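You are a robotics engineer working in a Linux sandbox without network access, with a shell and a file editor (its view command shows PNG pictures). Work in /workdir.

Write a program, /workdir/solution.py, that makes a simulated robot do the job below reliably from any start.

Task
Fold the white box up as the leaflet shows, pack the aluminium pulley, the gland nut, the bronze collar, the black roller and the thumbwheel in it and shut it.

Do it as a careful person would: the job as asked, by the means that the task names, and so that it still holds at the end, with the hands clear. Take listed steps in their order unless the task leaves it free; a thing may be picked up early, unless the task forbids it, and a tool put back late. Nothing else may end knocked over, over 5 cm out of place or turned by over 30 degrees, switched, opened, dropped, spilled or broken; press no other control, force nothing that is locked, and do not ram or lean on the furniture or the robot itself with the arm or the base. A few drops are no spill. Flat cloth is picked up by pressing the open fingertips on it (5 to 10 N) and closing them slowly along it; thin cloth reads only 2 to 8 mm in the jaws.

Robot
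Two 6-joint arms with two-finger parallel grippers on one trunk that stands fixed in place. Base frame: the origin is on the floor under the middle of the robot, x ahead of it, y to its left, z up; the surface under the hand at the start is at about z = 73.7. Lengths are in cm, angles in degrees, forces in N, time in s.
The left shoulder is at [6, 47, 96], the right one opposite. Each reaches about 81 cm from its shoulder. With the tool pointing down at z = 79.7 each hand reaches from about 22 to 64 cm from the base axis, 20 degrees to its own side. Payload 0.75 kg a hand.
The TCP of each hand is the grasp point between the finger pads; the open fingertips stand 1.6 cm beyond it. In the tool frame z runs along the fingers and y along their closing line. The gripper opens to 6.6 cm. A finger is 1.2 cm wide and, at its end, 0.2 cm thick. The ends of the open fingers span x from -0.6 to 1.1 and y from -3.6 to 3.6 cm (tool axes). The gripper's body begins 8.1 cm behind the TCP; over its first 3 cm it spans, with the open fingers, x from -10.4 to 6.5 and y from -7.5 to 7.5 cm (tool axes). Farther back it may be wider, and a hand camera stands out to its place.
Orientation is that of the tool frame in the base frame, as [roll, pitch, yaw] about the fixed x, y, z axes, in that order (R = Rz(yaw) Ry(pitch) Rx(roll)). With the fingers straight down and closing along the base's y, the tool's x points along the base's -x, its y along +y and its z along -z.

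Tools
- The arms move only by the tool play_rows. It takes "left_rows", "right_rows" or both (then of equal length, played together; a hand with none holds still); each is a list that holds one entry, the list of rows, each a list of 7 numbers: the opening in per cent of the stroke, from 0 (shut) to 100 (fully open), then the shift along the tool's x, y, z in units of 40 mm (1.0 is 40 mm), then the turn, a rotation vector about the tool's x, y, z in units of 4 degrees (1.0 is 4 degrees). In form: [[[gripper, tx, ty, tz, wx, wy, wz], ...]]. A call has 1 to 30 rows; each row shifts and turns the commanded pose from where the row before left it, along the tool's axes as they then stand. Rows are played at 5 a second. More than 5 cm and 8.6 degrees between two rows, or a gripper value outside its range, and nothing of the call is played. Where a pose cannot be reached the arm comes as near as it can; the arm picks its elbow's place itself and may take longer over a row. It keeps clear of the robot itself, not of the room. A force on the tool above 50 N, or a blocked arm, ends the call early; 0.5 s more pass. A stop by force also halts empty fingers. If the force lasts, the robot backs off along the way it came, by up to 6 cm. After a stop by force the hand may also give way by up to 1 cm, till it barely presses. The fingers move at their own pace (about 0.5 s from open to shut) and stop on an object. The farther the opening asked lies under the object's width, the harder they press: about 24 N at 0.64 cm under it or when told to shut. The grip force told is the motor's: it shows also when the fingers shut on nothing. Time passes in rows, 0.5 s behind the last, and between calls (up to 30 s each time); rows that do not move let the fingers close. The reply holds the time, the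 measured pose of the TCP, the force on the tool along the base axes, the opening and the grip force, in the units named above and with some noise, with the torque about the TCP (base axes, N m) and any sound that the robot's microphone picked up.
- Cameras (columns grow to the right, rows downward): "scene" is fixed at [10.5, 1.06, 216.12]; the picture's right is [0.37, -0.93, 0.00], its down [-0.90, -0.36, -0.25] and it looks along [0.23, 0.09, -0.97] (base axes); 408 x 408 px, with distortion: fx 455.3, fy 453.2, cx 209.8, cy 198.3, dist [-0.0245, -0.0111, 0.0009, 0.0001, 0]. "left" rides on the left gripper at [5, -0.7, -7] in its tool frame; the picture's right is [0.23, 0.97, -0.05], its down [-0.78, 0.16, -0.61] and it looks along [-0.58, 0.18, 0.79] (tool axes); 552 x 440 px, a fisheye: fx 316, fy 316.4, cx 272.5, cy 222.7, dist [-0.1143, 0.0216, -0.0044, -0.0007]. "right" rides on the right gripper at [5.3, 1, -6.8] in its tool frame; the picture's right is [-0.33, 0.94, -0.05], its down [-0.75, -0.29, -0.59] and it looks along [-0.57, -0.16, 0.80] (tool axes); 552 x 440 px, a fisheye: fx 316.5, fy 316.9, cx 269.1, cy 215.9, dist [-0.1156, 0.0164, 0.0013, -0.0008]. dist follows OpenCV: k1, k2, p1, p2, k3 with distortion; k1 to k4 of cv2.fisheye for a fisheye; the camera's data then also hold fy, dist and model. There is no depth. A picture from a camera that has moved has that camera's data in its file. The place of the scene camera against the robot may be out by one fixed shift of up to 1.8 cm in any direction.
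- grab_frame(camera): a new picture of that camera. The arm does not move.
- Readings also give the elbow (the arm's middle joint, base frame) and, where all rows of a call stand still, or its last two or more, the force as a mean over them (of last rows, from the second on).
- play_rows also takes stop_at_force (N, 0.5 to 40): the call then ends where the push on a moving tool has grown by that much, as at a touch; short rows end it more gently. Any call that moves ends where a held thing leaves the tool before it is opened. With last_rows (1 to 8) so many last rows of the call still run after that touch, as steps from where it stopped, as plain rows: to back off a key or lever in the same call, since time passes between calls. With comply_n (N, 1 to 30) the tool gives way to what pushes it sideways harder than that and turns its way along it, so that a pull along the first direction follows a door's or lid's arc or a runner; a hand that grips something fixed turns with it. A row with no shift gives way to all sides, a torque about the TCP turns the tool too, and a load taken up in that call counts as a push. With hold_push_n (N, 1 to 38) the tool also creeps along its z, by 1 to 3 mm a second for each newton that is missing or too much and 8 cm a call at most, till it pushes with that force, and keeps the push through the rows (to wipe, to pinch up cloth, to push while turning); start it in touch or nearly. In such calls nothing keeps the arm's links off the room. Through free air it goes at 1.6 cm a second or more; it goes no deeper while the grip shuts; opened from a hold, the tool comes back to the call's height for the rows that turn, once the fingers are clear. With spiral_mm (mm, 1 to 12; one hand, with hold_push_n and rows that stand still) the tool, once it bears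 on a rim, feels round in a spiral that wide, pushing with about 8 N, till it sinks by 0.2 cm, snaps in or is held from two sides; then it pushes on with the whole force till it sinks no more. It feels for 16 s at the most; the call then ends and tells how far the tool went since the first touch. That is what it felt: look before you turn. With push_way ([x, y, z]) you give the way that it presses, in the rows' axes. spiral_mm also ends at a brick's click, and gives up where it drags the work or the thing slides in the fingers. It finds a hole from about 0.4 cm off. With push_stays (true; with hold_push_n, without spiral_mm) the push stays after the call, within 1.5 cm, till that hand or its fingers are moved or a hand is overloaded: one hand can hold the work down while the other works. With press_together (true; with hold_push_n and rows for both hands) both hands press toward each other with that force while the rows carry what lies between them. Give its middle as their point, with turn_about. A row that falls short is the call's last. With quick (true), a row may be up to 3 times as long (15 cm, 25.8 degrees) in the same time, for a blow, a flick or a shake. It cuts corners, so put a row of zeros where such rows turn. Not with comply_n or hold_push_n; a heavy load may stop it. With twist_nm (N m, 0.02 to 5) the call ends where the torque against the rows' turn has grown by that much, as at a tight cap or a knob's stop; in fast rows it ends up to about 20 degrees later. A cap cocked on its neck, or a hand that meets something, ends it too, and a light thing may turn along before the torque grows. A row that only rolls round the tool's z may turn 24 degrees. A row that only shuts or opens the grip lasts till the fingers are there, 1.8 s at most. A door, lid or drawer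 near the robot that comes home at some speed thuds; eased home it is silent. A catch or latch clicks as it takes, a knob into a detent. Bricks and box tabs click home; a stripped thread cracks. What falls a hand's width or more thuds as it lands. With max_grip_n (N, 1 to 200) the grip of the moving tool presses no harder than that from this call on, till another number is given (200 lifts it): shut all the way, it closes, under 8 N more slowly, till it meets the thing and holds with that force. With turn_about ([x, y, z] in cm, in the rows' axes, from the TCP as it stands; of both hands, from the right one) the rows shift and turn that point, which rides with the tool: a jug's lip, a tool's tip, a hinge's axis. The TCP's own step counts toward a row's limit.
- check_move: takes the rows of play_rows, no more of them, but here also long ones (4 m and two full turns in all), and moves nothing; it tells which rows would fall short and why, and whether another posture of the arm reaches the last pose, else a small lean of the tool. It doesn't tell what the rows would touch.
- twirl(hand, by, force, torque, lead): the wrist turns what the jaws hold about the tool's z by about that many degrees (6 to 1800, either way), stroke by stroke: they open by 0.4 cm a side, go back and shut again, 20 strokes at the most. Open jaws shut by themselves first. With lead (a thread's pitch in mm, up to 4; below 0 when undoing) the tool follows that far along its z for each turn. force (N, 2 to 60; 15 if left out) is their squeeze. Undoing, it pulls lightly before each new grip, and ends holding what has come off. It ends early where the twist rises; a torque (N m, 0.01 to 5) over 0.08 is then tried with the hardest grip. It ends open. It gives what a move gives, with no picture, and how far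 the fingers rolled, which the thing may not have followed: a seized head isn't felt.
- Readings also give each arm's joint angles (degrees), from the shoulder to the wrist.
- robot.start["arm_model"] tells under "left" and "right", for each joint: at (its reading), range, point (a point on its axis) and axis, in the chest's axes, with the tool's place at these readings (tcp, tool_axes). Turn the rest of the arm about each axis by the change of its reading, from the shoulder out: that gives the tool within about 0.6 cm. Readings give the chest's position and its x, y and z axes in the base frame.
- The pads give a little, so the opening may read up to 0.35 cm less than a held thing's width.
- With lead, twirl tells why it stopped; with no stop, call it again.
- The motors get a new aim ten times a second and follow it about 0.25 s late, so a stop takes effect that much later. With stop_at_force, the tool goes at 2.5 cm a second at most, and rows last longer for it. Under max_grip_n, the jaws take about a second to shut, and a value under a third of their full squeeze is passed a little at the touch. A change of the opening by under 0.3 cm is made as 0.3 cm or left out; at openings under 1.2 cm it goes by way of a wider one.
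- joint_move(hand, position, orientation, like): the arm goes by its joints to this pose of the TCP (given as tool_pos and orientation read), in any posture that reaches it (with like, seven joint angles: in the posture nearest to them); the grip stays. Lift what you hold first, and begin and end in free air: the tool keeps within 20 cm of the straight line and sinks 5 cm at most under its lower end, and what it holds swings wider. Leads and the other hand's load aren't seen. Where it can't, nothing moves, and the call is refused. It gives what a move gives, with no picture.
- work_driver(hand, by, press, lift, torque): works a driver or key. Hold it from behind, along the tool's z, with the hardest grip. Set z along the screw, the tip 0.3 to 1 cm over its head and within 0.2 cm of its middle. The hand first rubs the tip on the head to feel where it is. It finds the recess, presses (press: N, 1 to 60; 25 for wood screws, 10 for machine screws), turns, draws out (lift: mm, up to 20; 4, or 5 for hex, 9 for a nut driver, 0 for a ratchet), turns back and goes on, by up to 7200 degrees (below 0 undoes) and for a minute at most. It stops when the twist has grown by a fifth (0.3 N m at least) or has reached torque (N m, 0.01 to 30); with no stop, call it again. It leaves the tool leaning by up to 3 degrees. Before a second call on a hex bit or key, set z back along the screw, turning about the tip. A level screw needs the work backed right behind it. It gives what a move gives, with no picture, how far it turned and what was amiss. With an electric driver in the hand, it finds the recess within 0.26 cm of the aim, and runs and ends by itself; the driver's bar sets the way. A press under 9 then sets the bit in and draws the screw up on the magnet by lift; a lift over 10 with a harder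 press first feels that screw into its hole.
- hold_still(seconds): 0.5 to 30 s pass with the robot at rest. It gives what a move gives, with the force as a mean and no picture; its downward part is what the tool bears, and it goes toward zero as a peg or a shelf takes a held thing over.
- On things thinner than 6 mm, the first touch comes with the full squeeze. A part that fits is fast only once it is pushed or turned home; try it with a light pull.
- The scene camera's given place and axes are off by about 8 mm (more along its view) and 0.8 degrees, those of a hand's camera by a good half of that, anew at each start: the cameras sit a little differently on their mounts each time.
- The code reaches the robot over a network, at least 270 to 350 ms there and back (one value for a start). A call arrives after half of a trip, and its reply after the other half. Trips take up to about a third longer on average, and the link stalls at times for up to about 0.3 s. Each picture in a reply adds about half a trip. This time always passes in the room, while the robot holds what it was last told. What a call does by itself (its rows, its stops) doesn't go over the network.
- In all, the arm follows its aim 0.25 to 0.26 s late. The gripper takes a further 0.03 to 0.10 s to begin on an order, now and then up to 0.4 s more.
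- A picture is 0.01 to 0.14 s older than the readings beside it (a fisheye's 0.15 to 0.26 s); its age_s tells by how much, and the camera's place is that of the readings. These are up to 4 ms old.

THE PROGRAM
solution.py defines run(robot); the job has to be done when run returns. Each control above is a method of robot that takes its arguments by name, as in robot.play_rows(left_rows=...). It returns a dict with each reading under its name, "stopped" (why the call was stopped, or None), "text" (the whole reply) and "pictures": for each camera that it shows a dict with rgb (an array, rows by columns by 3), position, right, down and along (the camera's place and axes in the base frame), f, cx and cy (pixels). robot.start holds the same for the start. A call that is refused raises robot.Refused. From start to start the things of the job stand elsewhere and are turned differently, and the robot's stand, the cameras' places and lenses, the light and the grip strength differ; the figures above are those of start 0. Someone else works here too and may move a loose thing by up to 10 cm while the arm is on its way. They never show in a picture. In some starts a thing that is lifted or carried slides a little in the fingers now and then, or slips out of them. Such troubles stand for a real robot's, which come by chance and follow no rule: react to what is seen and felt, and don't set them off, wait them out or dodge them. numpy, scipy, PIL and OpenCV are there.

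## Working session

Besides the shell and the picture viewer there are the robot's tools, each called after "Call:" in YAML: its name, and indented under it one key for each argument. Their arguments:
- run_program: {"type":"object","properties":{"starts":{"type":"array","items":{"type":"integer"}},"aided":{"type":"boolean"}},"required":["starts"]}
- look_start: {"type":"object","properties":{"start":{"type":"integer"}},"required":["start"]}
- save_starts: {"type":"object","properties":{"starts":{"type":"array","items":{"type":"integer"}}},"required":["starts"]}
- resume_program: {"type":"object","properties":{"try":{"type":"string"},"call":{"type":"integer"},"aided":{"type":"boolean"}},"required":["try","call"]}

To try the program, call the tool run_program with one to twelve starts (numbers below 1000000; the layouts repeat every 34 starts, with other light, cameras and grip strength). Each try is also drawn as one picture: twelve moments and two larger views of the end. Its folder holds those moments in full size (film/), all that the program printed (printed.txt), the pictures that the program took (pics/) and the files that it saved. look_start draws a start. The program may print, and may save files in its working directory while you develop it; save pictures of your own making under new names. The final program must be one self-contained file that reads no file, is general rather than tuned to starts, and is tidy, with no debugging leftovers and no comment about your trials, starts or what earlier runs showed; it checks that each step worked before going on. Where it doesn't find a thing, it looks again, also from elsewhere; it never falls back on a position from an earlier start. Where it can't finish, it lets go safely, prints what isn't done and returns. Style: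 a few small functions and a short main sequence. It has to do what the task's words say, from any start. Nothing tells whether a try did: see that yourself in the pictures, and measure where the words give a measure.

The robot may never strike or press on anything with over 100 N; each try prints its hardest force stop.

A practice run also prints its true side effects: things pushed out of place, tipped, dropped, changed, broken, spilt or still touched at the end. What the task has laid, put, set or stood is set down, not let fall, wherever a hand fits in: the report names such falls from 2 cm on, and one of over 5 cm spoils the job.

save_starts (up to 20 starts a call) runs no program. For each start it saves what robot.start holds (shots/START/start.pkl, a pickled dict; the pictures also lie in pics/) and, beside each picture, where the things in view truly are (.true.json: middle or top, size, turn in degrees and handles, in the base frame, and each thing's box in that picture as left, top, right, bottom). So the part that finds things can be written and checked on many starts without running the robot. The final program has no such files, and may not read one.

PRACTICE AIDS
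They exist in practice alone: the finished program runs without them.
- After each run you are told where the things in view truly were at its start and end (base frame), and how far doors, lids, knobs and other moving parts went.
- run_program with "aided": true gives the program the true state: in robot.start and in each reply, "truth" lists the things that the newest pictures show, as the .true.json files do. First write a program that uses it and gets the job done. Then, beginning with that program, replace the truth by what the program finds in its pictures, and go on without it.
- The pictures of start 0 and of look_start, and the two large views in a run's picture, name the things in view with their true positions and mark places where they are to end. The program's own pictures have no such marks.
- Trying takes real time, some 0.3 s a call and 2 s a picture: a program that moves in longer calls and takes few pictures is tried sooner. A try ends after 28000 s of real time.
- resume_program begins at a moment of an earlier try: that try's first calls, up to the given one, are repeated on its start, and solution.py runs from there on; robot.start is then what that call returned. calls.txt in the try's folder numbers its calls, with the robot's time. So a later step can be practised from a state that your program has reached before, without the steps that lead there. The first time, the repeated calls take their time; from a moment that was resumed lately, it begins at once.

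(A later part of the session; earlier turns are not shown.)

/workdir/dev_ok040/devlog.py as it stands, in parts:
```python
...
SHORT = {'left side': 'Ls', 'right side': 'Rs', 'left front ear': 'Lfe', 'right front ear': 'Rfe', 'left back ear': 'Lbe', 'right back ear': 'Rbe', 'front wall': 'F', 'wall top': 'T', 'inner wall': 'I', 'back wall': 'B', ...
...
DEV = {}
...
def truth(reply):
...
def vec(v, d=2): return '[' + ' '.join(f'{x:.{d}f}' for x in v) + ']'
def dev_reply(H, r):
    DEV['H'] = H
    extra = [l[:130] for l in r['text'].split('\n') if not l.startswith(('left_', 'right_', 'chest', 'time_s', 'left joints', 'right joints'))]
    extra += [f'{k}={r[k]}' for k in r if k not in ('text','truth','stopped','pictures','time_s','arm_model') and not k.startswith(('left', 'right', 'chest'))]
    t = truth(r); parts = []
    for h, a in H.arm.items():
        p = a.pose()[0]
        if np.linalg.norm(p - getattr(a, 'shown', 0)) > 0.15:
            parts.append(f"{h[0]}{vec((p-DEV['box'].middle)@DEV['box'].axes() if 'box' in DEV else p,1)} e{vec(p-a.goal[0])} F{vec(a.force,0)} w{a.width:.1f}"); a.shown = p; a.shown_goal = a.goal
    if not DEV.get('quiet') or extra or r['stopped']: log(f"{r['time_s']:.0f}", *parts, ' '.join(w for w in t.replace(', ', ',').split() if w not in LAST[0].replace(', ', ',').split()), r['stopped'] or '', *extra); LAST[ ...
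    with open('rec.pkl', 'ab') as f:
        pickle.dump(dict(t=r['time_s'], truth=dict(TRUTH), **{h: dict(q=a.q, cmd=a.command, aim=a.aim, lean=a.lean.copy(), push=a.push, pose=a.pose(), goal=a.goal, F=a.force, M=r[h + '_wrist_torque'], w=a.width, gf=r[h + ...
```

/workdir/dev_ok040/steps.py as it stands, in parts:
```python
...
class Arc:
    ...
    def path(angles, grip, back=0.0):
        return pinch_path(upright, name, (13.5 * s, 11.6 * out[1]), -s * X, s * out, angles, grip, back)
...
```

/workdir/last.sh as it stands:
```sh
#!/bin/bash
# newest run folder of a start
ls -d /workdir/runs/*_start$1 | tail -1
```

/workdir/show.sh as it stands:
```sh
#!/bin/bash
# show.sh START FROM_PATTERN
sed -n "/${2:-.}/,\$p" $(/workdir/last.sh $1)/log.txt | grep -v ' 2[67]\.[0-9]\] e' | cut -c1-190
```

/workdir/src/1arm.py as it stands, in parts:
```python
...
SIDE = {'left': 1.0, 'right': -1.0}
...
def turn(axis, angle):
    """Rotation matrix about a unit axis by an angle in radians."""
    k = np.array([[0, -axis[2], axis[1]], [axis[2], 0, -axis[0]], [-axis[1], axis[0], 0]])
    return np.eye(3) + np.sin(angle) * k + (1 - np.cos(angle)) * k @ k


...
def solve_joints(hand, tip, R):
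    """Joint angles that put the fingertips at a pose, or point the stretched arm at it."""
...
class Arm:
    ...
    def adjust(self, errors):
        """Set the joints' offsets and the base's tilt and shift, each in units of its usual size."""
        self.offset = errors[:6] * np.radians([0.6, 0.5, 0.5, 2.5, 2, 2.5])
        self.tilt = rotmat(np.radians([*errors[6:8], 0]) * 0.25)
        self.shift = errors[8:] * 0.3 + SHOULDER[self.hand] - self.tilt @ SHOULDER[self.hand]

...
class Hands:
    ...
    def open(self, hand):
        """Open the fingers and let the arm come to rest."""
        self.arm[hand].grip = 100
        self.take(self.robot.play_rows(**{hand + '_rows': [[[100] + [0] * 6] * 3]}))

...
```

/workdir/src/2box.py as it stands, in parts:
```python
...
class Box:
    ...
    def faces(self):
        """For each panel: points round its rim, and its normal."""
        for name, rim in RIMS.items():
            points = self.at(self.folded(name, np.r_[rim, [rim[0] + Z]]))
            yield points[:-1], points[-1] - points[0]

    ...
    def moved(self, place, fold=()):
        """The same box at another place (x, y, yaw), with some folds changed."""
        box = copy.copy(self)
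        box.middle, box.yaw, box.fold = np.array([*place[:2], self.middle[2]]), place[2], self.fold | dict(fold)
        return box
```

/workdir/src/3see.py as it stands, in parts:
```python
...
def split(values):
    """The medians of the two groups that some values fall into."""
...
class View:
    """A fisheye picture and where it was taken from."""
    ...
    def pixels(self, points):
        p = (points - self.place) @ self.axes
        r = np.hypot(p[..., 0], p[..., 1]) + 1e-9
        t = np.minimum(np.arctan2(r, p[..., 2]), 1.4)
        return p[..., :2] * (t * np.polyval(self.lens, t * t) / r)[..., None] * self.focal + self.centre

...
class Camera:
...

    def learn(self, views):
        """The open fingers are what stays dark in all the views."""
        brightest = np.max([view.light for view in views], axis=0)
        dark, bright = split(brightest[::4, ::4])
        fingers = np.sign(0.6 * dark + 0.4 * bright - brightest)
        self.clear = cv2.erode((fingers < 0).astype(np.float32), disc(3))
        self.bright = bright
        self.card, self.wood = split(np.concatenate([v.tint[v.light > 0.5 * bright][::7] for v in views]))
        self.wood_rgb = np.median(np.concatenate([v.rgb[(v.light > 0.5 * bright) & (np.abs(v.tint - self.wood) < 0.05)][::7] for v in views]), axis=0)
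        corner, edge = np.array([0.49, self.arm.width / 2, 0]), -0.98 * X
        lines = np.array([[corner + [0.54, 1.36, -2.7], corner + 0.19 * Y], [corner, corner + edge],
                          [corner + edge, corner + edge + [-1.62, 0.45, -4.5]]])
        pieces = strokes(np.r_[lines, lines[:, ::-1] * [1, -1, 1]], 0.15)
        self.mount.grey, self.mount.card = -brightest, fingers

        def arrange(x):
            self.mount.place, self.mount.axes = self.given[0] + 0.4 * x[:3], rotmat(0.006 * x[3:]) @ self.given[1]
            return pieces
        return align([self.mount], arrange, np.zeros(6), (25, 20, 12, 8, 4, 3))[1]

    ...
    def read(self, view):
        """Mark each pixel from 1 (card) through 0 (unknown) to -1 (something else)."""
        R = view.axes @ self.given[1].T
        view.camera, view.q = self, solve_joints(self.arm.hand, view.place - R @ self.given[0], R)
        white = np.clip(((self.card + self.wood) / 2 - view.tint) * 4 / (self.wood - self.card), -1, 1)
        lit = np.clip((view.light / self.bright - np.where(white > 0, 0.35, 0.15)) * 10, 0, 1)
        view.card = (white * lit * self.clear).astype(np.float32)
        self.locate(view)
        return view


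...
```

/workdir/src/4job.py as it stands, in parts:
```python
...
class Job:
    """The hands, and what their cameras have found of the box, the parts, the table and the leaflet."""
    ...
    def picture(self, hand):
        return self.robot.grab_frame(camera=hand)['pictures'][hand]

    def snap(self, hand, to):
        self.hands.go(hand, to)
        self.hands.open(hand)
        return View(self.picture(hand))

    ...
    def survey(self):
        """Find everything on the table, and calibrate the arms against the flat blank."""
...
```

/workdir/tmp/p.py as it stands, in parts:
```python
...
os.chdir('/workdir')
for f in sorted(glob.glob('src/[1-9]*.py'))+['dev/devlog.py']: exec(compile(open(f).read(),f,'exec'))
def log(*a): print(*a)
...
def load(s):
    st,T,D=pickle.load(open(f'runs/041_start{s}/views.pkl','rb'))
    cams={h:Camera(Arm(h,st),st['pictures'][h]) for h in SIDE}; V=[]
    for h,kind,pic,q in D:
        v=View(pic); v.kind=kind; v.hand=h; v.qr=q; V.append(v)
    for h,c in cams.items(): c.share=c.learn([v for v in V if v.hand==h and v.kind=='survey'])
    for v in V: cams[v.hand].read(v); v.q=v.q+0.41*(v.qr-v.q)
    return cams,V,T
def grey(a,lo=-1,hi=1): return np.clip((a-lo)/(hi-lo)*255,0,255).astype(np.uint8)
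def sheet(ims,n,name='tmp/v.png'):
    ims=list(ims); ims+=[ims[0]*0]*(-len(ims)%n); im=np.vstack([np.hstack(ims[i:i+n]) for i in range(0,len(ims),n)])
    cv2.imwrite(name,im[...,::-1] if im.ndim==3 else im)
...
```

```bash
cd /workdir && for s in 10 7 14; do d=$(./last.sh $s); ls -la --time-style=full-iso $d | awk '{print $5,$7,$9}' | tr '\n' ';'; echo; ls -la --time-style=full-iso $d/pics | awk '{print $7,$9}' | sed -n '4p;$p'; done; ./show.sh 10 '197 glance' | head -60
```

```text
  ;4096 12:06:39.615591356 .;4096 11:57:55.775572210 ..;4812 00:00:00.000000000 calls.txt;4096 12:06:39.595591356 film;1066504 00:00:00.000000000 film.png;10686 12:06:21.331590688 log.txt;16659006 12:06:21.331590688 looks.pkl;4096 12:06:18.897366647 pics;45 12:06:21.331590688 printed.txt;395639 12:06:20.743678897 rec.pkl;69224 11:57:55.781986515 solution.py;
00:00:00.000000000 000_left.json
00:00:00.000000000 258_right.png
  ;4096 12:20:02.783620711 .;4096 11:57:55.775572210 ..;10439 00:00:00.000000000 calls.txt;4096 12:20:02.739620710 film;1109628 00:00:00.000000000 film.png;35389 12:19:34.819619689 log.txt;27138706 12:19:34.819619689 looks.pkl;4096 12:19:32.276043128 pics;47 12:19:34.819619689 printed.txt;900949 12:19:34.087619663 rec.pkl;69224 11:57:54.677081091 solution.py;
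00:00:00.000000000 000_left.json
00:00:00.000000000 525_right.png
  ;4096 12:13:29.511606338 .;4096 11:57:55.775572210 ..;8822 00:00:00.000000000 calls.txt;4096 12:13:29.479606336 film;1151511 00:00:00.000000000 film.png;22153 12:13:05.547605462 log.txt;23269722 12:13:05.547605462 looks.pkl;4096 12:13:03.281475714 pics;50 12:13:05.547605462 printed.txt;744638 12:13:05.044521259 rec.pkl;69224 11:57:54.979139903 solution.py;
00:00:00.000000000 000_left.json
00:00:00.000000000 450_right.png
## 197 glance p29 box[39.8 0.2 -14.7] err[-0.0 -0.1 -0.4] Rs=0/0 cpu0.1 
200 r[13.3 -2.2 12.3] e[0.31 0.31 1.33] F[2 2 4] w6.6  
203 r[12.1 -2.6 1.0] e[-0.01 0.01 0.22] F[27 1 -4] w6.6 box=(40.0,-0.3,73.2,-14.5,0) 
207 l[-3.4 -1.9 0.7] e[2.07 0.50 0.31] F[7 -1 24] w3.2 r[13.0 -2.6 3.4] e[0.01 -0.04 0.16] F[-14 -8 4] w6.6 box=(40.5,0.6,73.2,-13.9,0) Rs=2 
209 r[11.7 -2.5 1.2] e[0.15 0.06 0.07] F[18 10 -7] w6.6  
211 r[9.2 -1.5 4.1] e[-0.83 1.37 0.63] F[16 10 -6] w6.6  
213 r[8.1 -2.4 4.8] e[-0.16 0.28 0.05] F[14 10 -7] w6.6  
214 r[5.9 -2.4 4.9] e[-0.02 0.16 0.07] F[15 10 -6] w6.6  
216 r[4.0 -2.5 3.6] e[0.00 0.05 -0.02] F[9 8 -4] w6.6  
218 r[3.2 -2.5 2.3] e[0.04 0.06 0.09] F[2 1 3] w6.6  
222 r[8.5 -2.6 11.5] e[0.03 0.01 0.08] F[-1 0 -6] w6.6  
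224 r[-1.5 -46.4 30.8] e[0.37 0.18 0.22] F[8 1 3] w6.6 box=(40.4,0.6,73.2,-13.9,0) 
227 l[-5.1 -3.1 10.7] e[-0.08 -0.09 0.04] F[-1 1 -6] w3.3 box=(40.2,0.5,73.2,-14.8,0) 
## 241 look p31 box[39.9 0.8 -14.7] err[-0.2 -0.1 -0.1] Rs=4/2 cpu0.6 
244 l[-5.0 -2.8 10.8] e[0.04 0.13 0.55] F[-8 9 2] w6.6  
247 l[-4.8 -3.0 0.7] e[0.20 -0.09 0.28] F[-2 2 25] w3.3  
## 251 glance p32 box[40.0 0.9 -15.1] err[-0.1 0.1 -0.5] Rs=4/2 cpu0.1 
254 r[13.2 -2.4 11.9] e[0.16 0.19 1.00] F[-6 -4 3] w6.6 box=(40.2,0.4,73.2,-14.8,0) 
257 l[-4.4 -2.9 0.7] e[0.64 -0.03 0.34] F[1 1 0] w3.3 r[11.5 -2.3 1.1] e[-0.46 0.44 0.24] F[1 3 1] w6.6 box=(39.6,0.8,73.2,-14.3,0) Rs=3 stopped in row 12 (right hand): the arm was blocked (
   STUCK stopped in row 12 (right hand): the arm was blocked (hand on something outside); the commanded pose is now the measured one
259   stops so far: 1 stops so far=1
260 r[11.5 -6.2 9.4] e[0.16 0.26 -0.43] F[13 8 -4] w6.6 box=(39.6,0.7,73.2,-15.3,0) Rs=5  stops so far: 1 stops so far=1
262 r[0.4 -46.2 30.8] e[0.35 0.19 0.21] F[7 1 3] w6.6 box=(39.6,0.7,73.2,-15.4,0)  stops so far: 1 stops so far=1
264 box=(38.5,0.8,73.2,-16.8,0)  stops so far: 1 stops so far=1
265 l[-5.8 0.5 9.5] e[0.04 -0.31 -0.32] F[7 -9 -4] w6.6   stops so far: 1 stops so far=1
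267 l[-22.4 38.4 30.8] e[0.34 -0.19 0.21] F[7 -2 4] w6.6 box=(38.5,0.8,73.2,-16.7,0)  stops so far: 1 stops so far=1
269 l[-6.2 10.2 29.5] e[-0.02 0.24 0.41] F[-10 10 -6] w6.6 box=(38.5,0.8,73.2,-16.8,0)  stops so far: 1 stops so far=1
271   stops so far: 1 stops so far=1
273 l[-22.5 38.4 30.8] e[0.31 -0.15 0.24] F[6 -2 3] w6.6 box=(38.5,0.8,73.2,-16.7,0)  stops so far: 1 stops so far=1
276 r[-7.8 -5.1 29.4] e[-0.13 -0.13 0.42] F[-8 -14 -7] w6.6 box=(38.5,0.8,73.2,-16.8,0)  stops so far: 1 stops so far=1
277   stops so far: 1 stops so far=1
280 r[0.4 -46.3 30.8] e[0.34 0.13 0.19] F[6 2 4] w6.6 box=(38.5,0.8,73.2,-16.7,0)  stops so far: 1 stops so far=1
## 280 look p34 box[38.1 1.1 -16.8] err[-0.3 -0.1 -0.3] Rs=9/5 cpu0.7 
283 l[-5.1 -2.9 10.7] e[-0.05 0.10 0.52] F[-7 10 2] w6.6 box=(38.5,0.8,73.2,-16.8,0)  stops so far: 1 stops so far=1
286 l[-4.8 -2.9 0.6] e[0.16 -0.00 0.24] F[-2 4 28] w3.3 box=(38.5,0.6,73.2,-16.9,0)  stops so far: 1 stops so far=1
288 r[-7.6 -5.4 29.4] e[-0.10 -0.21 0.44] F[-8 -14 -6] w6.6   stops so far: 1 stops so far=1
290 box=(38.5,0.6,73.2,-16.8,0)  stops so far: 1 stops so far=1
## 290 glance p35 box[38.3 1.0 -17.2] err[-0.2 -0.0 -0.7] Rs=9/5 cpu0.1 
293 r[13.3 -2.2 12.2] e[0.31 0.30 1.27] F[3 1 5] w6.6   stops so far: 1 stops so far=1
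296 l[-4.4 -2.6 0.7] e[0.88 0.03 0.31] F[1 1 0] w3.3 r[11.6 -2.3 1.1] e[-0.39 0.45 0.24] F[1 2 -0] w6.6 box=(37.9,0.9,73.2,-16.7,0) stopped in row 13 (right hand): the arm was blocked (hand 
   STUCK stopped in row 13 (right hand): the arm was blocked (hand on something outside); the commanded pose is now the measured one
298   stops so far: 2 stops so far=2
299 r[11.6 -6.2 9.5] e[0.12 0.33 -0.40] F[12 7 -5] w6.6 box=(37.8,0.8,73.2,-17.5,0)  stops so far: 2 stops so far=2
302 r[3.8 -45.7 30.7] e[0.35 0.21 0.18] F[7 2 4] w6.6 box=(37.8,0.7,73.2,-17.4,0)  stops so far: 2 stops so far=2
303 l[-4.7 -2.7 0.7] e[0.58 0.05 0.32] F[-4 5 2] w6.6 box=(36.4,1.0,73.2,-19.1,0)  stops so far: 2 stops so far=2
304 l[-5.8 0.5 9.5] e[0.07 -0.34 -0.33] F[8 -9 -5] w6.6   stops so far: 2 stops so far=2
306 l[-22.1 37.9 30.8] e[0.38 -0.22 0.20] F[7 -2 4] w6.6 box=(36.4,1.0,73.2,-19.0,0)  stops so far: 2 stops so far=2
308 l[-6.1 10.0 29.4] e[-0.04 0.21 0.36] F[-9 10 -6] w6.6   stops so far: 2 stops so far=2
310   stops so far: 2 stops so far=2
312 l[-22.2 37.9 30.8] e[0.30 -0.17 0.20] F[6 -2 4] w6.6   stops so far: 2 stops so far=2
315 r[-7.6 -5.5 29.5] e[-0.14 -0.22 0.48] F[-7 -15 -7] w6.6 box=(36.4,1.0,73.2,-19.1,0)  stops so far: 2 stops so far=2
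316   stops so far: 2 stops so far=2
319 r[3.8 -45.9 30.8] e[0.32 0.09 0.21] F[6 2 5] w6.6 box=(36.4,1.0,73.2,-19.0,0)  stops so far: 2 stops so far=2
## 319 look p37 box[36.3 1.3 -18.5] err[-0.1 -0.1 0.2] Rs=4/5 cpu0.7 
321 l[-5.1 -2.8 10.7] e[-0.05 0.14 0.49] F[-6 9 1] w6.6 box=(36.4,1.0,73.2,-19.1,0)  stops so far: 2 stops so far=2
325 l[-4.9 -2.9 0.5] e[0.13 -0.00 0.19] F[-5 6 26] w3.3 box=(36.4,0.9,73.2,-19.1,0)  stops so far: 2 stops so far=2
327 r[-7.4 -5.6 29.4] e[-0.08 -0.19 0.45] F[-7 -14 -6] w6.6   stops so far: 2 stops so far=2
328   stops so far: 2 stops so far=2
## 328 glance p38 box[36.3 1.3 -19.0] err[0.0 -0.0 -0.1] Rs=4/5 cpu0.1 
332 r[13.2 -2.2 12.2] e[0.24 0.36 1.22] F[2 2 4] w6.6   stops so far: 2 stops so far=2
```

```bash
cd /workdir && python - <<'EOF'
import re
s=open('src/3see.py').read()
s=s.replace('''        R = view.axes @ self.given[1].T
        view.camera, view.q = self, solve_joints(self.arm.hand, view.place - R @ self.given[0], R)
''','')
s=s.replace('''    def learn(self, views):''','''    def view(self, picture):
        view = View(picture)
        R = view.axes @ self.given[1].T
        view.camera, view.q = self, solve_joints(self.arm.hand, view.place - R @ self.given[0], R)
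        return view

    def learn(self, views):''')
open('src/3see.py','w').write(s)
s=open('src/4job.py').read()
s=s.replace("return View(self.picture(hand))","return self.camera[hand].view(self.picture(hand))")
open('src/4job.py','w').write(s)
s=open('dev/devlog.py').read()
s=s.replace("    t = truth(r); parts = []","    extra = [e for e in extra if e.strip() and 'stops so far' not in e]\n    t = truth(r); parts = []")
open('dev/devlog.py','w').write(s)
EOF
cat >> tmp/p.py <<'EOF'

def rundir(s): return sorted(glob.glob(f'runs/*_start{s}'))[-1] if str(s).isdigit() else glob.glob('runs/%s_start%s'%tuple(s.split(':')))[0]
def revive(o):
    if isinstance(o,dict):
        d={k:revive(v) for k,v in o.items() if k!='__class__'}
        if '__class__' in o: c=globals()[o['__class__']]; x=c.__new__(c); x.__dict__.update(d); return x
        return d
    if isinstance(o,(list,tuple)): return type(o)(revive(v) for v in o)
    return o
def looks(s):
    f=open(rundir(s)+'/looks.pkl','rb'); L=[]
    while True:
        try: L.append(revive(pickle.load(f)))
        except EOFError: break
    for l in L:
        for h,p in l['pics']: p['rgb']=cv2.imdecode(p['rgb'],1)
    return L
def true_names(box):
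    a, b = ('near', 'far') if box.way > 0 else ('far', 'near')
    return {n.replace('lid wing', 'wing').replace('lid flap', 'flap').replace('left', a).replace('right', b): k for n, k in SHORT.items()}
def resurvey(l):
    pics=list(l['pics']); job=Job.__new__(Job); job.camera=l['camera']
    class H: arm={h:c.arm for h,c in job.camera.items()}; park=staticmethod(lambda *a:0)
    job.hands=H
    for a in H.arm.values(): a.adjust(np.zeros(11))
    P={h:[p for g,p in pics if g==h][1:] for h in SIDE}
    job.snap=lambda h,to: job.camera[h].view(P[h].pop(0)); job.close_poses=lambda h:[0]*len(P[h])
    job.survey(); return job
EOF
cat > tmp/q1.py <<'EOF'
exec(open('/workdir/tmp/p.py').read())
for s in sys.argv[1:]:
    L=looks(s); job=resurvey(L[0]); t=L[0]['truth']['box']; b=job.box; d=b.yaw-np.radians(t[3])
    print(s,t,b.middle,np.degrees(b.yaw).round(1),np.median(np.abs(DEV['miss'][0])).round(2),*[n.split()[-1]+vec((p-b.middle-turn(Z,d)@(np.array(L[0]['things'][n]['centre'])-t[:3]))[:2],1) for n,p in job.parts.items()])
    for h,a in job.hands.arm.items(): print('   ',h,np.degrees(a.offset), job.camera[h].mount.place-job.camera[h].given[0])
    del job.snap,job.close_poses,job.hands; pickle.dump(job,open(rundir(s)+'/job.pkl','wb'))
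EOF
python tmp/q1.py 10 7 14
```

```text
10 (43.3, 2.2, 73.2, -0.4, 0) [43.6   2.35 73.16] -0.4 0.37 pulley[-0.0 -0.1] roller[-0.1 0.1] nut[-0.1 0.0] thumbwheel[-0.0 -0.1] collar[-0.1 -0.2]
    left [ 0.23 -0.51  0.23 -1.12 -0.43  0.49] [ 0.19 -0.14 -0.49]
    right [ 0.08  0.15  0.03 -0.76 -0.79 -1.99] [ 0.85 -0.2  -0.66]
7 (46.7, -8.4, 75.0, 19.3, 0) [45.74 -8.   75.02] 19.7 0.37 thumbwheel[0.0 -0.1] roller[0.1 0.1] pulley[0.1 -0.0] collar[0.3 -0.1] nut[-0.1 0.1]
    left [-0.68  0.14  0.2   0.48  3.96 -4.76] [ 0.24 -0.19 -0.28]
    right [ 0.27 -0.91  0.55  1.03  0.85 -4.24] [-0.07  0.39 -0.26]
14 (44.0, -3.3, 75.0, 174.0, 0) [44.31 -3.4  74.94] 173.9 0.36 pulley[0.0 0.1] roller[-0.2 0.1] nut[0.0 0.2] collar[-0.1 0.2] thumbwheel[-0.0 0.1]
    left [ 0.93  0.62  0.16 -2.81 -1.74 -2.56] [ 0.1  -0.16 -0.67]
    right [-0.02 -0.82  0.49  0.12 -0.79  1.55] [-0.37  0.32 -0.07]
```

```bash
cd /workdir && cat >> tmp/p.py <<'EOF'
def session(s):
    L=looks(s); name=rundir(s)+'/job.pkl'
    if os.path.exists(name): job=pickle.load(open(name,'rb'))
    else: job=Job.__new__(Job); job.__dict__.update(L[0]['state']); job.camera=L[0]['camera']
    t0,b0=L[0]['truth'].get('box'),job.box
    for l in L[1:]:
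        l['views']=[job.camera[h].read(job.camera[h].view(p)) for h,p in l['pics'][-{'look':2}.get(l['kind'],1):]]
        if t0:
            t=l['truth']['box']; d=b0.yaw-np.radians(t0[3]); p=b0.middle+turn(Z,d)@(np.array(t[:3])-t0[:3])
            l['true']=b0.moved([*p[:2],b0.yaw+np.radians((t[3]-t0[3]+180)%360-180)],{n:l['truth'][k] for n,k in true_names(b0).items()})
    return job,L[1:]
def draw(v,boxes,card=False):
    im=np.ascontiguousarray(np.dstack([grey(v.card)]*3) if card else v.rgb.astype(np.uint8))
    for b,c in zip(boxes,[(0,255,0),(255,0,0),(0,0,255)]):
        for p,n in b.faces(): cv2.polylines(im,[np.round(v.pixels(p)*16).astype(np.int32)],True,c,1,cv2.LINE_AA,4)
    return im
EOF
cat > tmp/q2.py <<'EOF'
exec(open('/workdir/tmp/p.py').read())
job,L=session(sys.argv[1]); ims=[]
for l in L:
    if l['t'] in sys.argv[2:]:
        for v in l['views']: ims+=[draw(v,[]),draw(v,[l.get('true',l['state']['box'])],True)]
sheet(ims,4)
EOF
python tmp/q2.py 7 318 399 608
```

```text
(no output)
```

View /workdir/tmp/v.png

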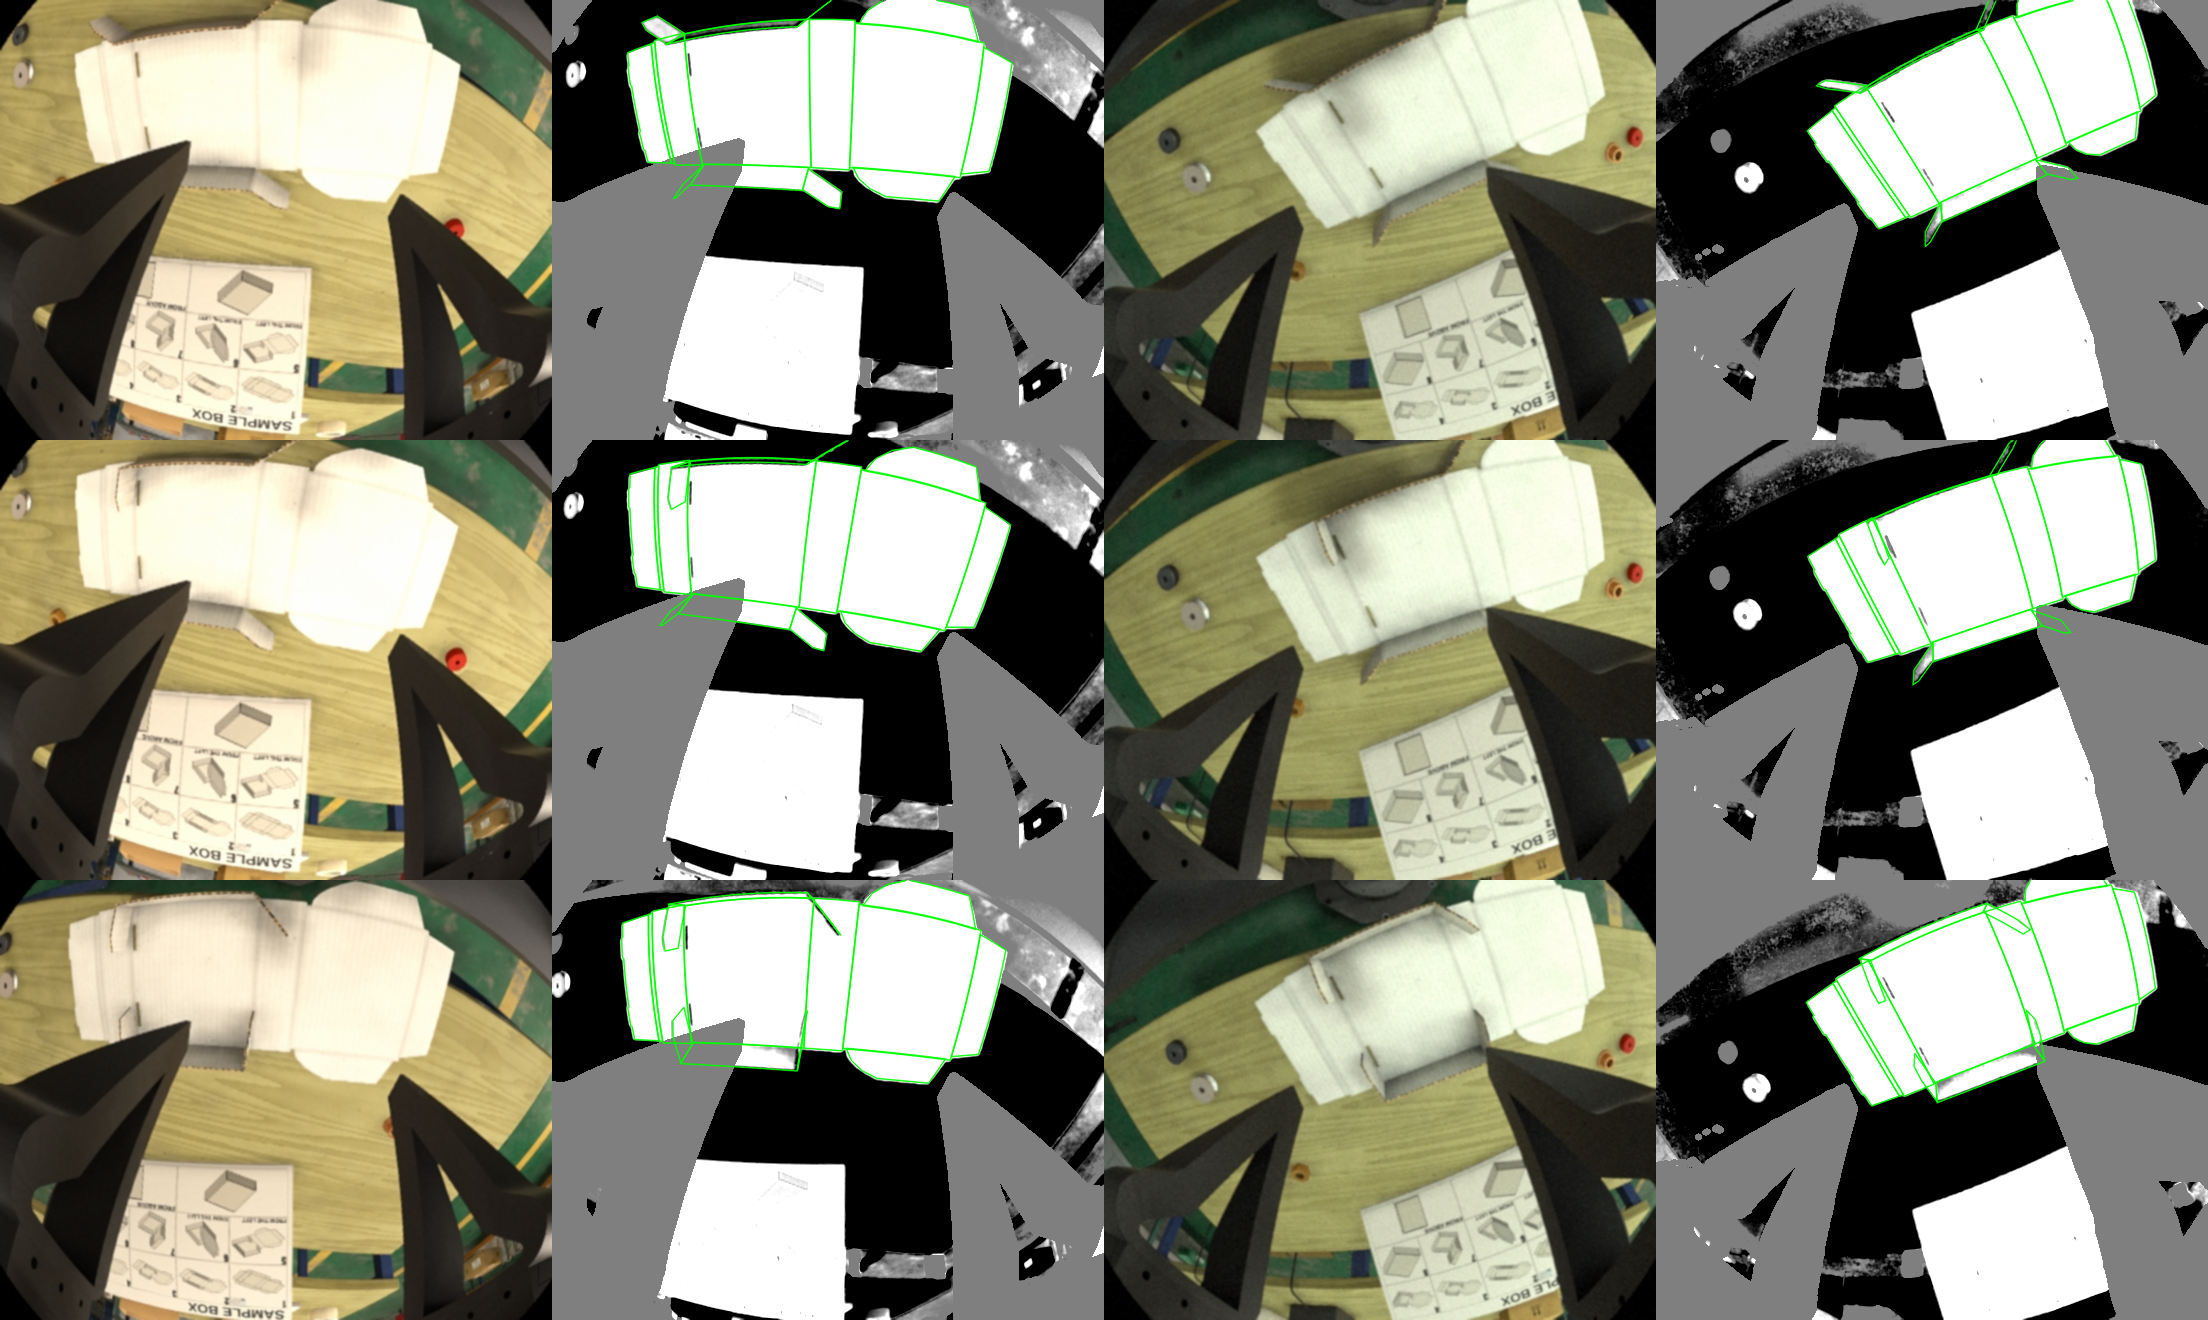

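```bash
cd /workdir && ./show.sh 7 '618 glance' | sed 's/stops so far.*//' | head -28; ./show.sh 14 '108 slide' | head -12; grep -n "def slide" -A22 dev_ok040/steps.py
```

```text
## 618 glance p54 box[35.6 -3.8 10.3] err[0.1 -0.1 0.1] Lbe=82/51 F=0/0 T=0/0 I=0/0 cpu0.1 
620 r[0.1 -16.5 10.9] e[0.09 0.24 -0.22] F[10 6 -2] w6.6 box=(36.7,-4.0,75.0,10.1,0) 
624 l[-0.3 3.6 0.3] e[-0.21 -0.04 -0.09] F[-4 16 24] w3.3 r[0.1 -15.8 1.2] e[0.14 0.02 0.23] F[-6 -24 11] w6.6 box=(36.7,-4.1,75.0,10.2,0) 
628 r[0.1 -16.3 4.2] e[0.09 0.09 0.14] F[2 1 4] w6.6 T=4 I=15 
630 r[0.1 -14.9 2.2] e[0.11 0.02 0.07] F[-6 -3 4] w6.6 box=(36.7,-4.1,75.0,10.1,0) 
632 r[0.3 -13.7 5.1] e[0.30 -0.01 0.17] F[0 -3 -8] w6.6 F=10 T=10 I=23 
633 r[0.3 -12.2 7.0] e[0.38 -0.41 0.02] F[-1 -7 -7] w6.6 F=19 T=16 I=33 
634 r[0.4 -9.5 8.9] e[0.36 0.04 0.60] F[-1 -7 -3] w6.6 F=40 T=18 I=36 
636 r[0.1 -7.1 9.6] e[0.07 0.18 0.27] F[-7 -9 3] w6.6 F=66 T=13 I=26 box=(36.7,-4.1,75.0,10.2,0) Rfe=87 
637 r[0.2 -5.4 9.7] e[0.22 0.09 0.23] F[-6 -9 2] w6.6 F=80 T=12 I=25 Rfe=88 Rs=86 
641 r[0.0 -14.4 13.7] e[-0.01 0.08 0.11] F[-1 1 -5] w6.6 F=38 T=7 I=17 
644 r[0.1 -18.3 2.3] e[0.08 -0.05 0.04] F[-7 -3 4] w6.6 Rfe=84 
647 r[-0.1 -9.5 6.7] e[-0.14 0.31 0.19] F[-6 -6 3] w6.6 Lfe=91 F=90 T=10 I=21 Rfe=90 
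648 r[-0.1 -8.3 6.1] e[-0.03 -0.27 -0.08] F[-7 -10 5] w6.6 Lfe=95 F=91 T=23 I=38 Rfe=103 
650 r[0.1 -7.8 5.1] e[0.13 -0.38 0.05] F[-8 -10 7] w6.6 Lfe=98 Ls=83 T=53 I=39 
652 r[0.3 -7.9 3.9] e[0.35 -0.17 0.13] F[-7 -8 7] w6.6 Lfe=94 Ls=85 T=57 I=63 Rfe=94 
653 r[0.3 -8.8 2.7] e[0.40 -0.24 0.15] F[1 4 7] w6.6 Lfe=89 Ls=88 F=88 T=82 I=64 Rfe=89 
655 r[0.3 -7.7 1.6] e[0.25 0.09 0.44] F[-2 1 6] w3.1 Lfe=90 Ls=89 F=89 T=90 I=72 Rfe=90 
658 r[0.3 -7.8 1.4] e[0.32 0.05 0.79] F[-1 -1 12] w0.8 F=90 T=71 I=109 box=(36.7,-4.1,75.0,10.3,0) 
659 T=72 I=108 
661 r[0.2 -7.9 0.8] e[0.17 -0.07 0.13] F[-3 -3 4] w4.0 F=88 T=68 I=94 
663 l[-0.8 3.3 0.4] e[-0.69 -0.59 0.01] F[2 -3 -0] w3.3 r[-1.2 -9.2 5.5] e[-1.09 -1.55 -5.22] F[2 1 3] w4.0 Lfe=87 F=51 T=47 I=59 box=(35.8,-5.6,75.0,6.8,0) Rfe=87 Rs=89 stopped in row 5 (ri
   STUCK stopped in row 5 (right hand): the force on the tool passed its limit at 50 N (the readings are from after the stop) (hand on the other arm); the commanded pose is now the measured 
665 r[-1.2 -9.3 5.3] e[-1.11 -1.70 -5.41] F[-2 -4 2] w6.5 box=(35.8,-5.6,75.0,6.6,0)  
666 r[-2.5 -10.2 14.5] e[-0.14 -0.24 -0.61] F[0 0 -4] w6.5   
668 r[-14.2 -38.1 29.3] e[0.43 0.09 0.17] F[6 2 5] w6.5 box=(35.8,-5.7,75.0,6.6,0)  
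670 box=(36.6,-5.7,75.0,4.6,0) Rbe=82 Rfe=86  
672 l[-1.5 7.0 9.2] e[-0.02 -0.39 -0.27] F[6 -8 -4] w6.6 box=(36.6,-5.7,75.0,4.4,0)  
## 108 slide [39.7 -1.6 194.4] room 1.7
## 141 look p26 box[44.0 -1.6 180.7] err[-0.2 -0.0 -1.1] Ls=0/0 cpu0.2 
## 141 slide [40.4 0.7 194.1] room 2.2
144 l[-0.0 -2.2 10.9] e[-0.03 0.13 0.65] F[-9 8 1] w6.6 Rfe=0 Rs=0 F=0 T=0 I=0 Rbe=0 B=0 Lfe=0 Ls=0 box=(43.8,-1.5,75.0,-178.5,0) Fl=0 Rw=0 Lid=0 Lw=0 Lbe=0 
146 l[0.1 -2.2 0.4] e[0.07 0.08 0.01] F[-6 8 12] w3.3 box=(43.8,-1.5,75.0,-178.4,0) 
148 r[-0.0 21.8 10.5] e[-0.03 -0.24 0.41] F[-8 -5 1] w6.6  
150 r[-0.1 21.7 0.0] e[-0.11 -0.15 -0.23] F[1 -0 8] w3.3  
152 l[-3.4 -4.7 0.4] e[0.66 0.42 0.01] F[9 -6 -3] w3.3 r[1.5 19.7 0.1] e[0.06 -1.02 -0.18] F[-11 -9 12] w3.2 box=(43.2,0.1,75.0,-173.9,0) 
154 l[-3.6 -4.8 0.4] e[1.09 0.90 0.01] F[10 -3 -0] w3.3 r[1.7 19.5 0.1] e[0.33 -1.81 -0.19] F[-13 -13 12] w3.2 box=(43.1,0.2,75.0,-173.5,0) 
156 l[-3.6 -4.7 10.6] e[0.06 -0.05 0.19] F[-0 0 -6] w3.3 r[1.7 19.3 10.2] e[-0.00 0.15 0.06] F[2 0 -5] w3.3 box=(43.1,0.3,75.0,-173.2,0) 
## 172 look p28 box[43.2 0.2 186.3] err[-0.3 -0.0 -0.7] Ls=0/0 cpu0.2 
## 172 slide [41.0 1.5 194.3] room 2.2
121:def slide_box(job, place):
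122-    hands, box = job.hands, job.box
123-    spots = {box.lid_hand: (0, 22), box.front_hand: (0, -3)}
124-    def pressing(place):
125-        return {hand: hold_path(copy.copy(box).put(place), hand, spot, 8)[-1] for hand, spot in spots.items()}
126-    for hand, spot in spots.items():
127-        run_path(hands, hand, hold_path(box, hand, spot, 8))
128-    way = [pressing(p) for p in np.linspace(box.place(), place, 8)]
129-    hands.play({hand: [to[hand] for to in way] for hand in spots}, step=1)
130-    hands.play({hand: [dict(tip=way[-1][hand]['tip'] - hands.error(hand) * [1, 1, 0])] for hand in spots}, step=0.3)
131-    let_go(hands, *spots)
132-    box.put(place)
133-
134-
135-class Arc:
136-    """The way of one fingertip round a crease of the floor."""
137-
138-    def __init__(self, box, hand, name, along, reach, lean, tilt=0, depth=1.1):
139-        self.box, self.hand, self.name = box, hand, name
140-        self.reach, self.lean, self.tilt, self.depth = reach, lean, tilt, depth
141-        _, crease, self.out, outline = PANELS[name]
142-        self.side = toward_box(box, hand) if self.out[0] else X
143-        self.hinge = np.array([*crease, 0]) + along * np.abs(self.side)
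```

```bash
cd /workdir && python - <<'EOF'
import json,numpy as np
for s in list(range(37))+[68,69,102]:
    T={}
    for c in('scene','left','right'):
        for t in json.load(open(f'shots/{s}/pics/000_{c}.true.json'))['things']: T[t['name']]=t
    b=T.get('white box',{})
    print(s,np.round(b.get('centre',[0,0])[:2]),b.get('yaw'),*[n.split()[-1][:3]+'(%.0f,%.0f|%.0f)'%(*t['centre'][:2],np.hypot(t['centre'][0]-6,abs(t['centre'][1])-47)) for n,t in T.items() if 'white' not in n])
EOF
```

```text
0 [42.  4.] 7.0 pul(50,-24|50) nut(44,-33|41) col(40,51|34) rol(60,-29|56) thu(26,41|21)
1 [33. -4.] -13.0 pul(40,-34|37) nut(49,-28|47) col(56,11|61) rol(58,31|55) thu(54,-36|49)
2 [44. -9.] 3.0 pul(35,35|31) nut(47,-34|43) col(60,27|58) rol(39,-38|34) thu(32,-27|33)
3 [ 43. -11.] -12.0 pul(46,-42|41) nut(39,-46|33) col(66,-36|61) rol(36,22|39) thu(53,25|52)
4 [46. -5.] 2.0 pul(40,-34|36) nut(45,39|39) col(56,-26|54) rol(28,41|23) thu(66,-30|63)
5 [45. 10.] 41.0 pul(44,-32|41) nut(61,39|56) col(35,-22|38) rol(54,31|51) thu(62,-19|63)
6 [46. -7.] -12.0 pul(50,30|47) nut(67,30|64) col(52,-32|48) rol(44,-30|41) thu(35,-27|36)
7 [47. -8.] 19.0 pul(40,-40|35) nut(63,-30|59) col(52,31|49) rol(40,-30|38) thu(50,37|45)
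8 [43.  7.] -13.0 pul(47,46|41) nut(45,-24|45) col(60,39|54) rol(31,-30|30) thu(35,-18|41)
9 [ 40. -13.] 38.0 pul(34,-41|29) nut(27,-31|26) col(47,27|46) rol(56,-38|51) thu(58,27|56)
10 [43.  2.] 0.0 pul(32,34|29) nut(36,-21|40) col(33,43|27) rol(52,-26|50) thu(52,-33|48)
11 [44.  2.] 0.0 pul(48,42|42) nut(54,38|49) col(41,-36|36) rol(67,-24|66) thu(29,-25|32)
12 [44.  9.] 173.0 pul(36,-40|31) nut(42,-44|36) col(37,38|32) rol(28,-32|27) thu(58,35|54)
13 [ 45. -10.] 39.0 pul(38,-31|36) nut(52,29|50) col(46,37|41) rol(72,-26|69) thu(66,-39|61)
14 [44. -3.] 174.0 pul(37,-41|32) nut(64,-32|60) col(46,27|45) rol(55,40|50) thu(72,-41|67)
15 [ 40. -11.] 0.0 pul(49,-41|43) nut(29,-46|23) col(50,34|46) rol(63,39|58) thu(38,-37|34)
16 [43. -6.] 29.0 pul(40,-35|36) nut(31,-31|30) col(53,-30|50) rol(65,9|70) thu(40,35|36)
17 [36. -3.] -16.0 pul(61,26|59) nut(35,-28|35) col(47,-24|47) rol(27,34|25) thu(30,-28|30)
18 [46. -8.] 14.0 pul(49,45|43) nut(52,-41|46) col(54,23|54) rol(43,-38|38) thu(53,-28|50)
19 [46. -7.] 15.0 pul(32,-25|34) nut(38,-39|33) col(56,37|51) rol(46,40|40) thu(43,-31|40)
20 [41. -1.] 6.0 pul(61,-16|64) nut(63,35|58) col(39,43|33) rol(42,-28|40) thu(30,-26|32)
21 [48. -3.] 3.0 pul(47,-43|41) nut(58,41|52) col(66,24|64) rol(40,-36|35) thu(58,-43|52)
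22 [ 47. -14.] 24.0 pul(51,-40|46) nut(66,-40|60) col(34,-34|30) rol(49,20|50) thu(46,32|43)
23 [ 38. -11.] 44.0 pul(53,-47|47) nut(23,32|23) col(46,-36|42) rol(57,-35|53) thu(43,22|45)
24 [48. -4.] 9.0 pul(63,-35|58) nut(53,31|50) col(50,-34|46) rol(40,-26|40) thu(66,35|61)
25 [44. -1.] 3.0 pul(32,-22|36) nut(56,-36|52) col(59,30|55) rol(57,-29|54) thu(42,38|37)
26 [43.  2.] -8.0 pul(48,51|42) nut(56,-18|58) col(39,-24|40) rol(28,-15|39) thu(67,27|64)
27 [38. -6.] 164.0 pul(42,-40|36) nut(32,18|39) col(30,-45|24) rol(44,-47|38) thu(59,-8|66)
28 [37.  3.] 35.0 pul(31,39|26) nut(40,38|35) col(27,-19|35) rol(34,-30|33) thu(57,-29|54)
29 [ 33. -18.] -11.0 pul(36,23|38) nut(54,20|56) col(32,-50|27) rol(28,-43|23) thu(48,-39|43)
30 [36. -4.] 1.0 pul(29,-35|26) nut(50,39|45) col(57,-38|51) rol(40,32|37) thu(50,-32|46) lea(64,8|70)
31 [ 46. -14.] -155.0 pul(62,-46|56) nut(36,16|44) col(34,-41|28) rol(44,14|50) thu(38,-47|32)
32 [44.  9.] 16.0 pul(42,-21|44) nut(60,32|56) col(28,-11|42) rol(41,48|35) thu(56,-11|62)
33 [36. -4.] -14.0 pul(41,38|37) nut(24,44|18) col(31,-27|32) rol(55,-21|55) thu(46,-27|45)
34 [42.  4.] 7.0 pul(50,-24|50) nut(44,-33|41) col(40,51|34) rol(60,-29|56) thu(26,41|21)
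35 [33. -4.] -13.0 pul(40,-34|37) nut(49,-28|47) col(56,11|61) rol(58,31|55) thu(54,-36|49)
36 [44. -9.] 3.0 pul(35,35|31) nut(47,-34|43) col(60,27|58) rol(39,-38|34) thu(32,-27|33)
68 [42.  4.] 7.0 pul(50,-24|50) nut(44,-33|41) col(40,51|34) rol(60,-29|56) thu(26,41|21)
69 [33. -4.] -13.0 pul(40,-34|37) nut(49,-28|47) col(56,11|61) rol(58,31|55) thu(54,-36|49)
102 [42.  4.] 7.0 pul(50,-24|50) nut(44,-33|41) col(40,51|34) rol(60,-29|56) thu(26,41|21)
```

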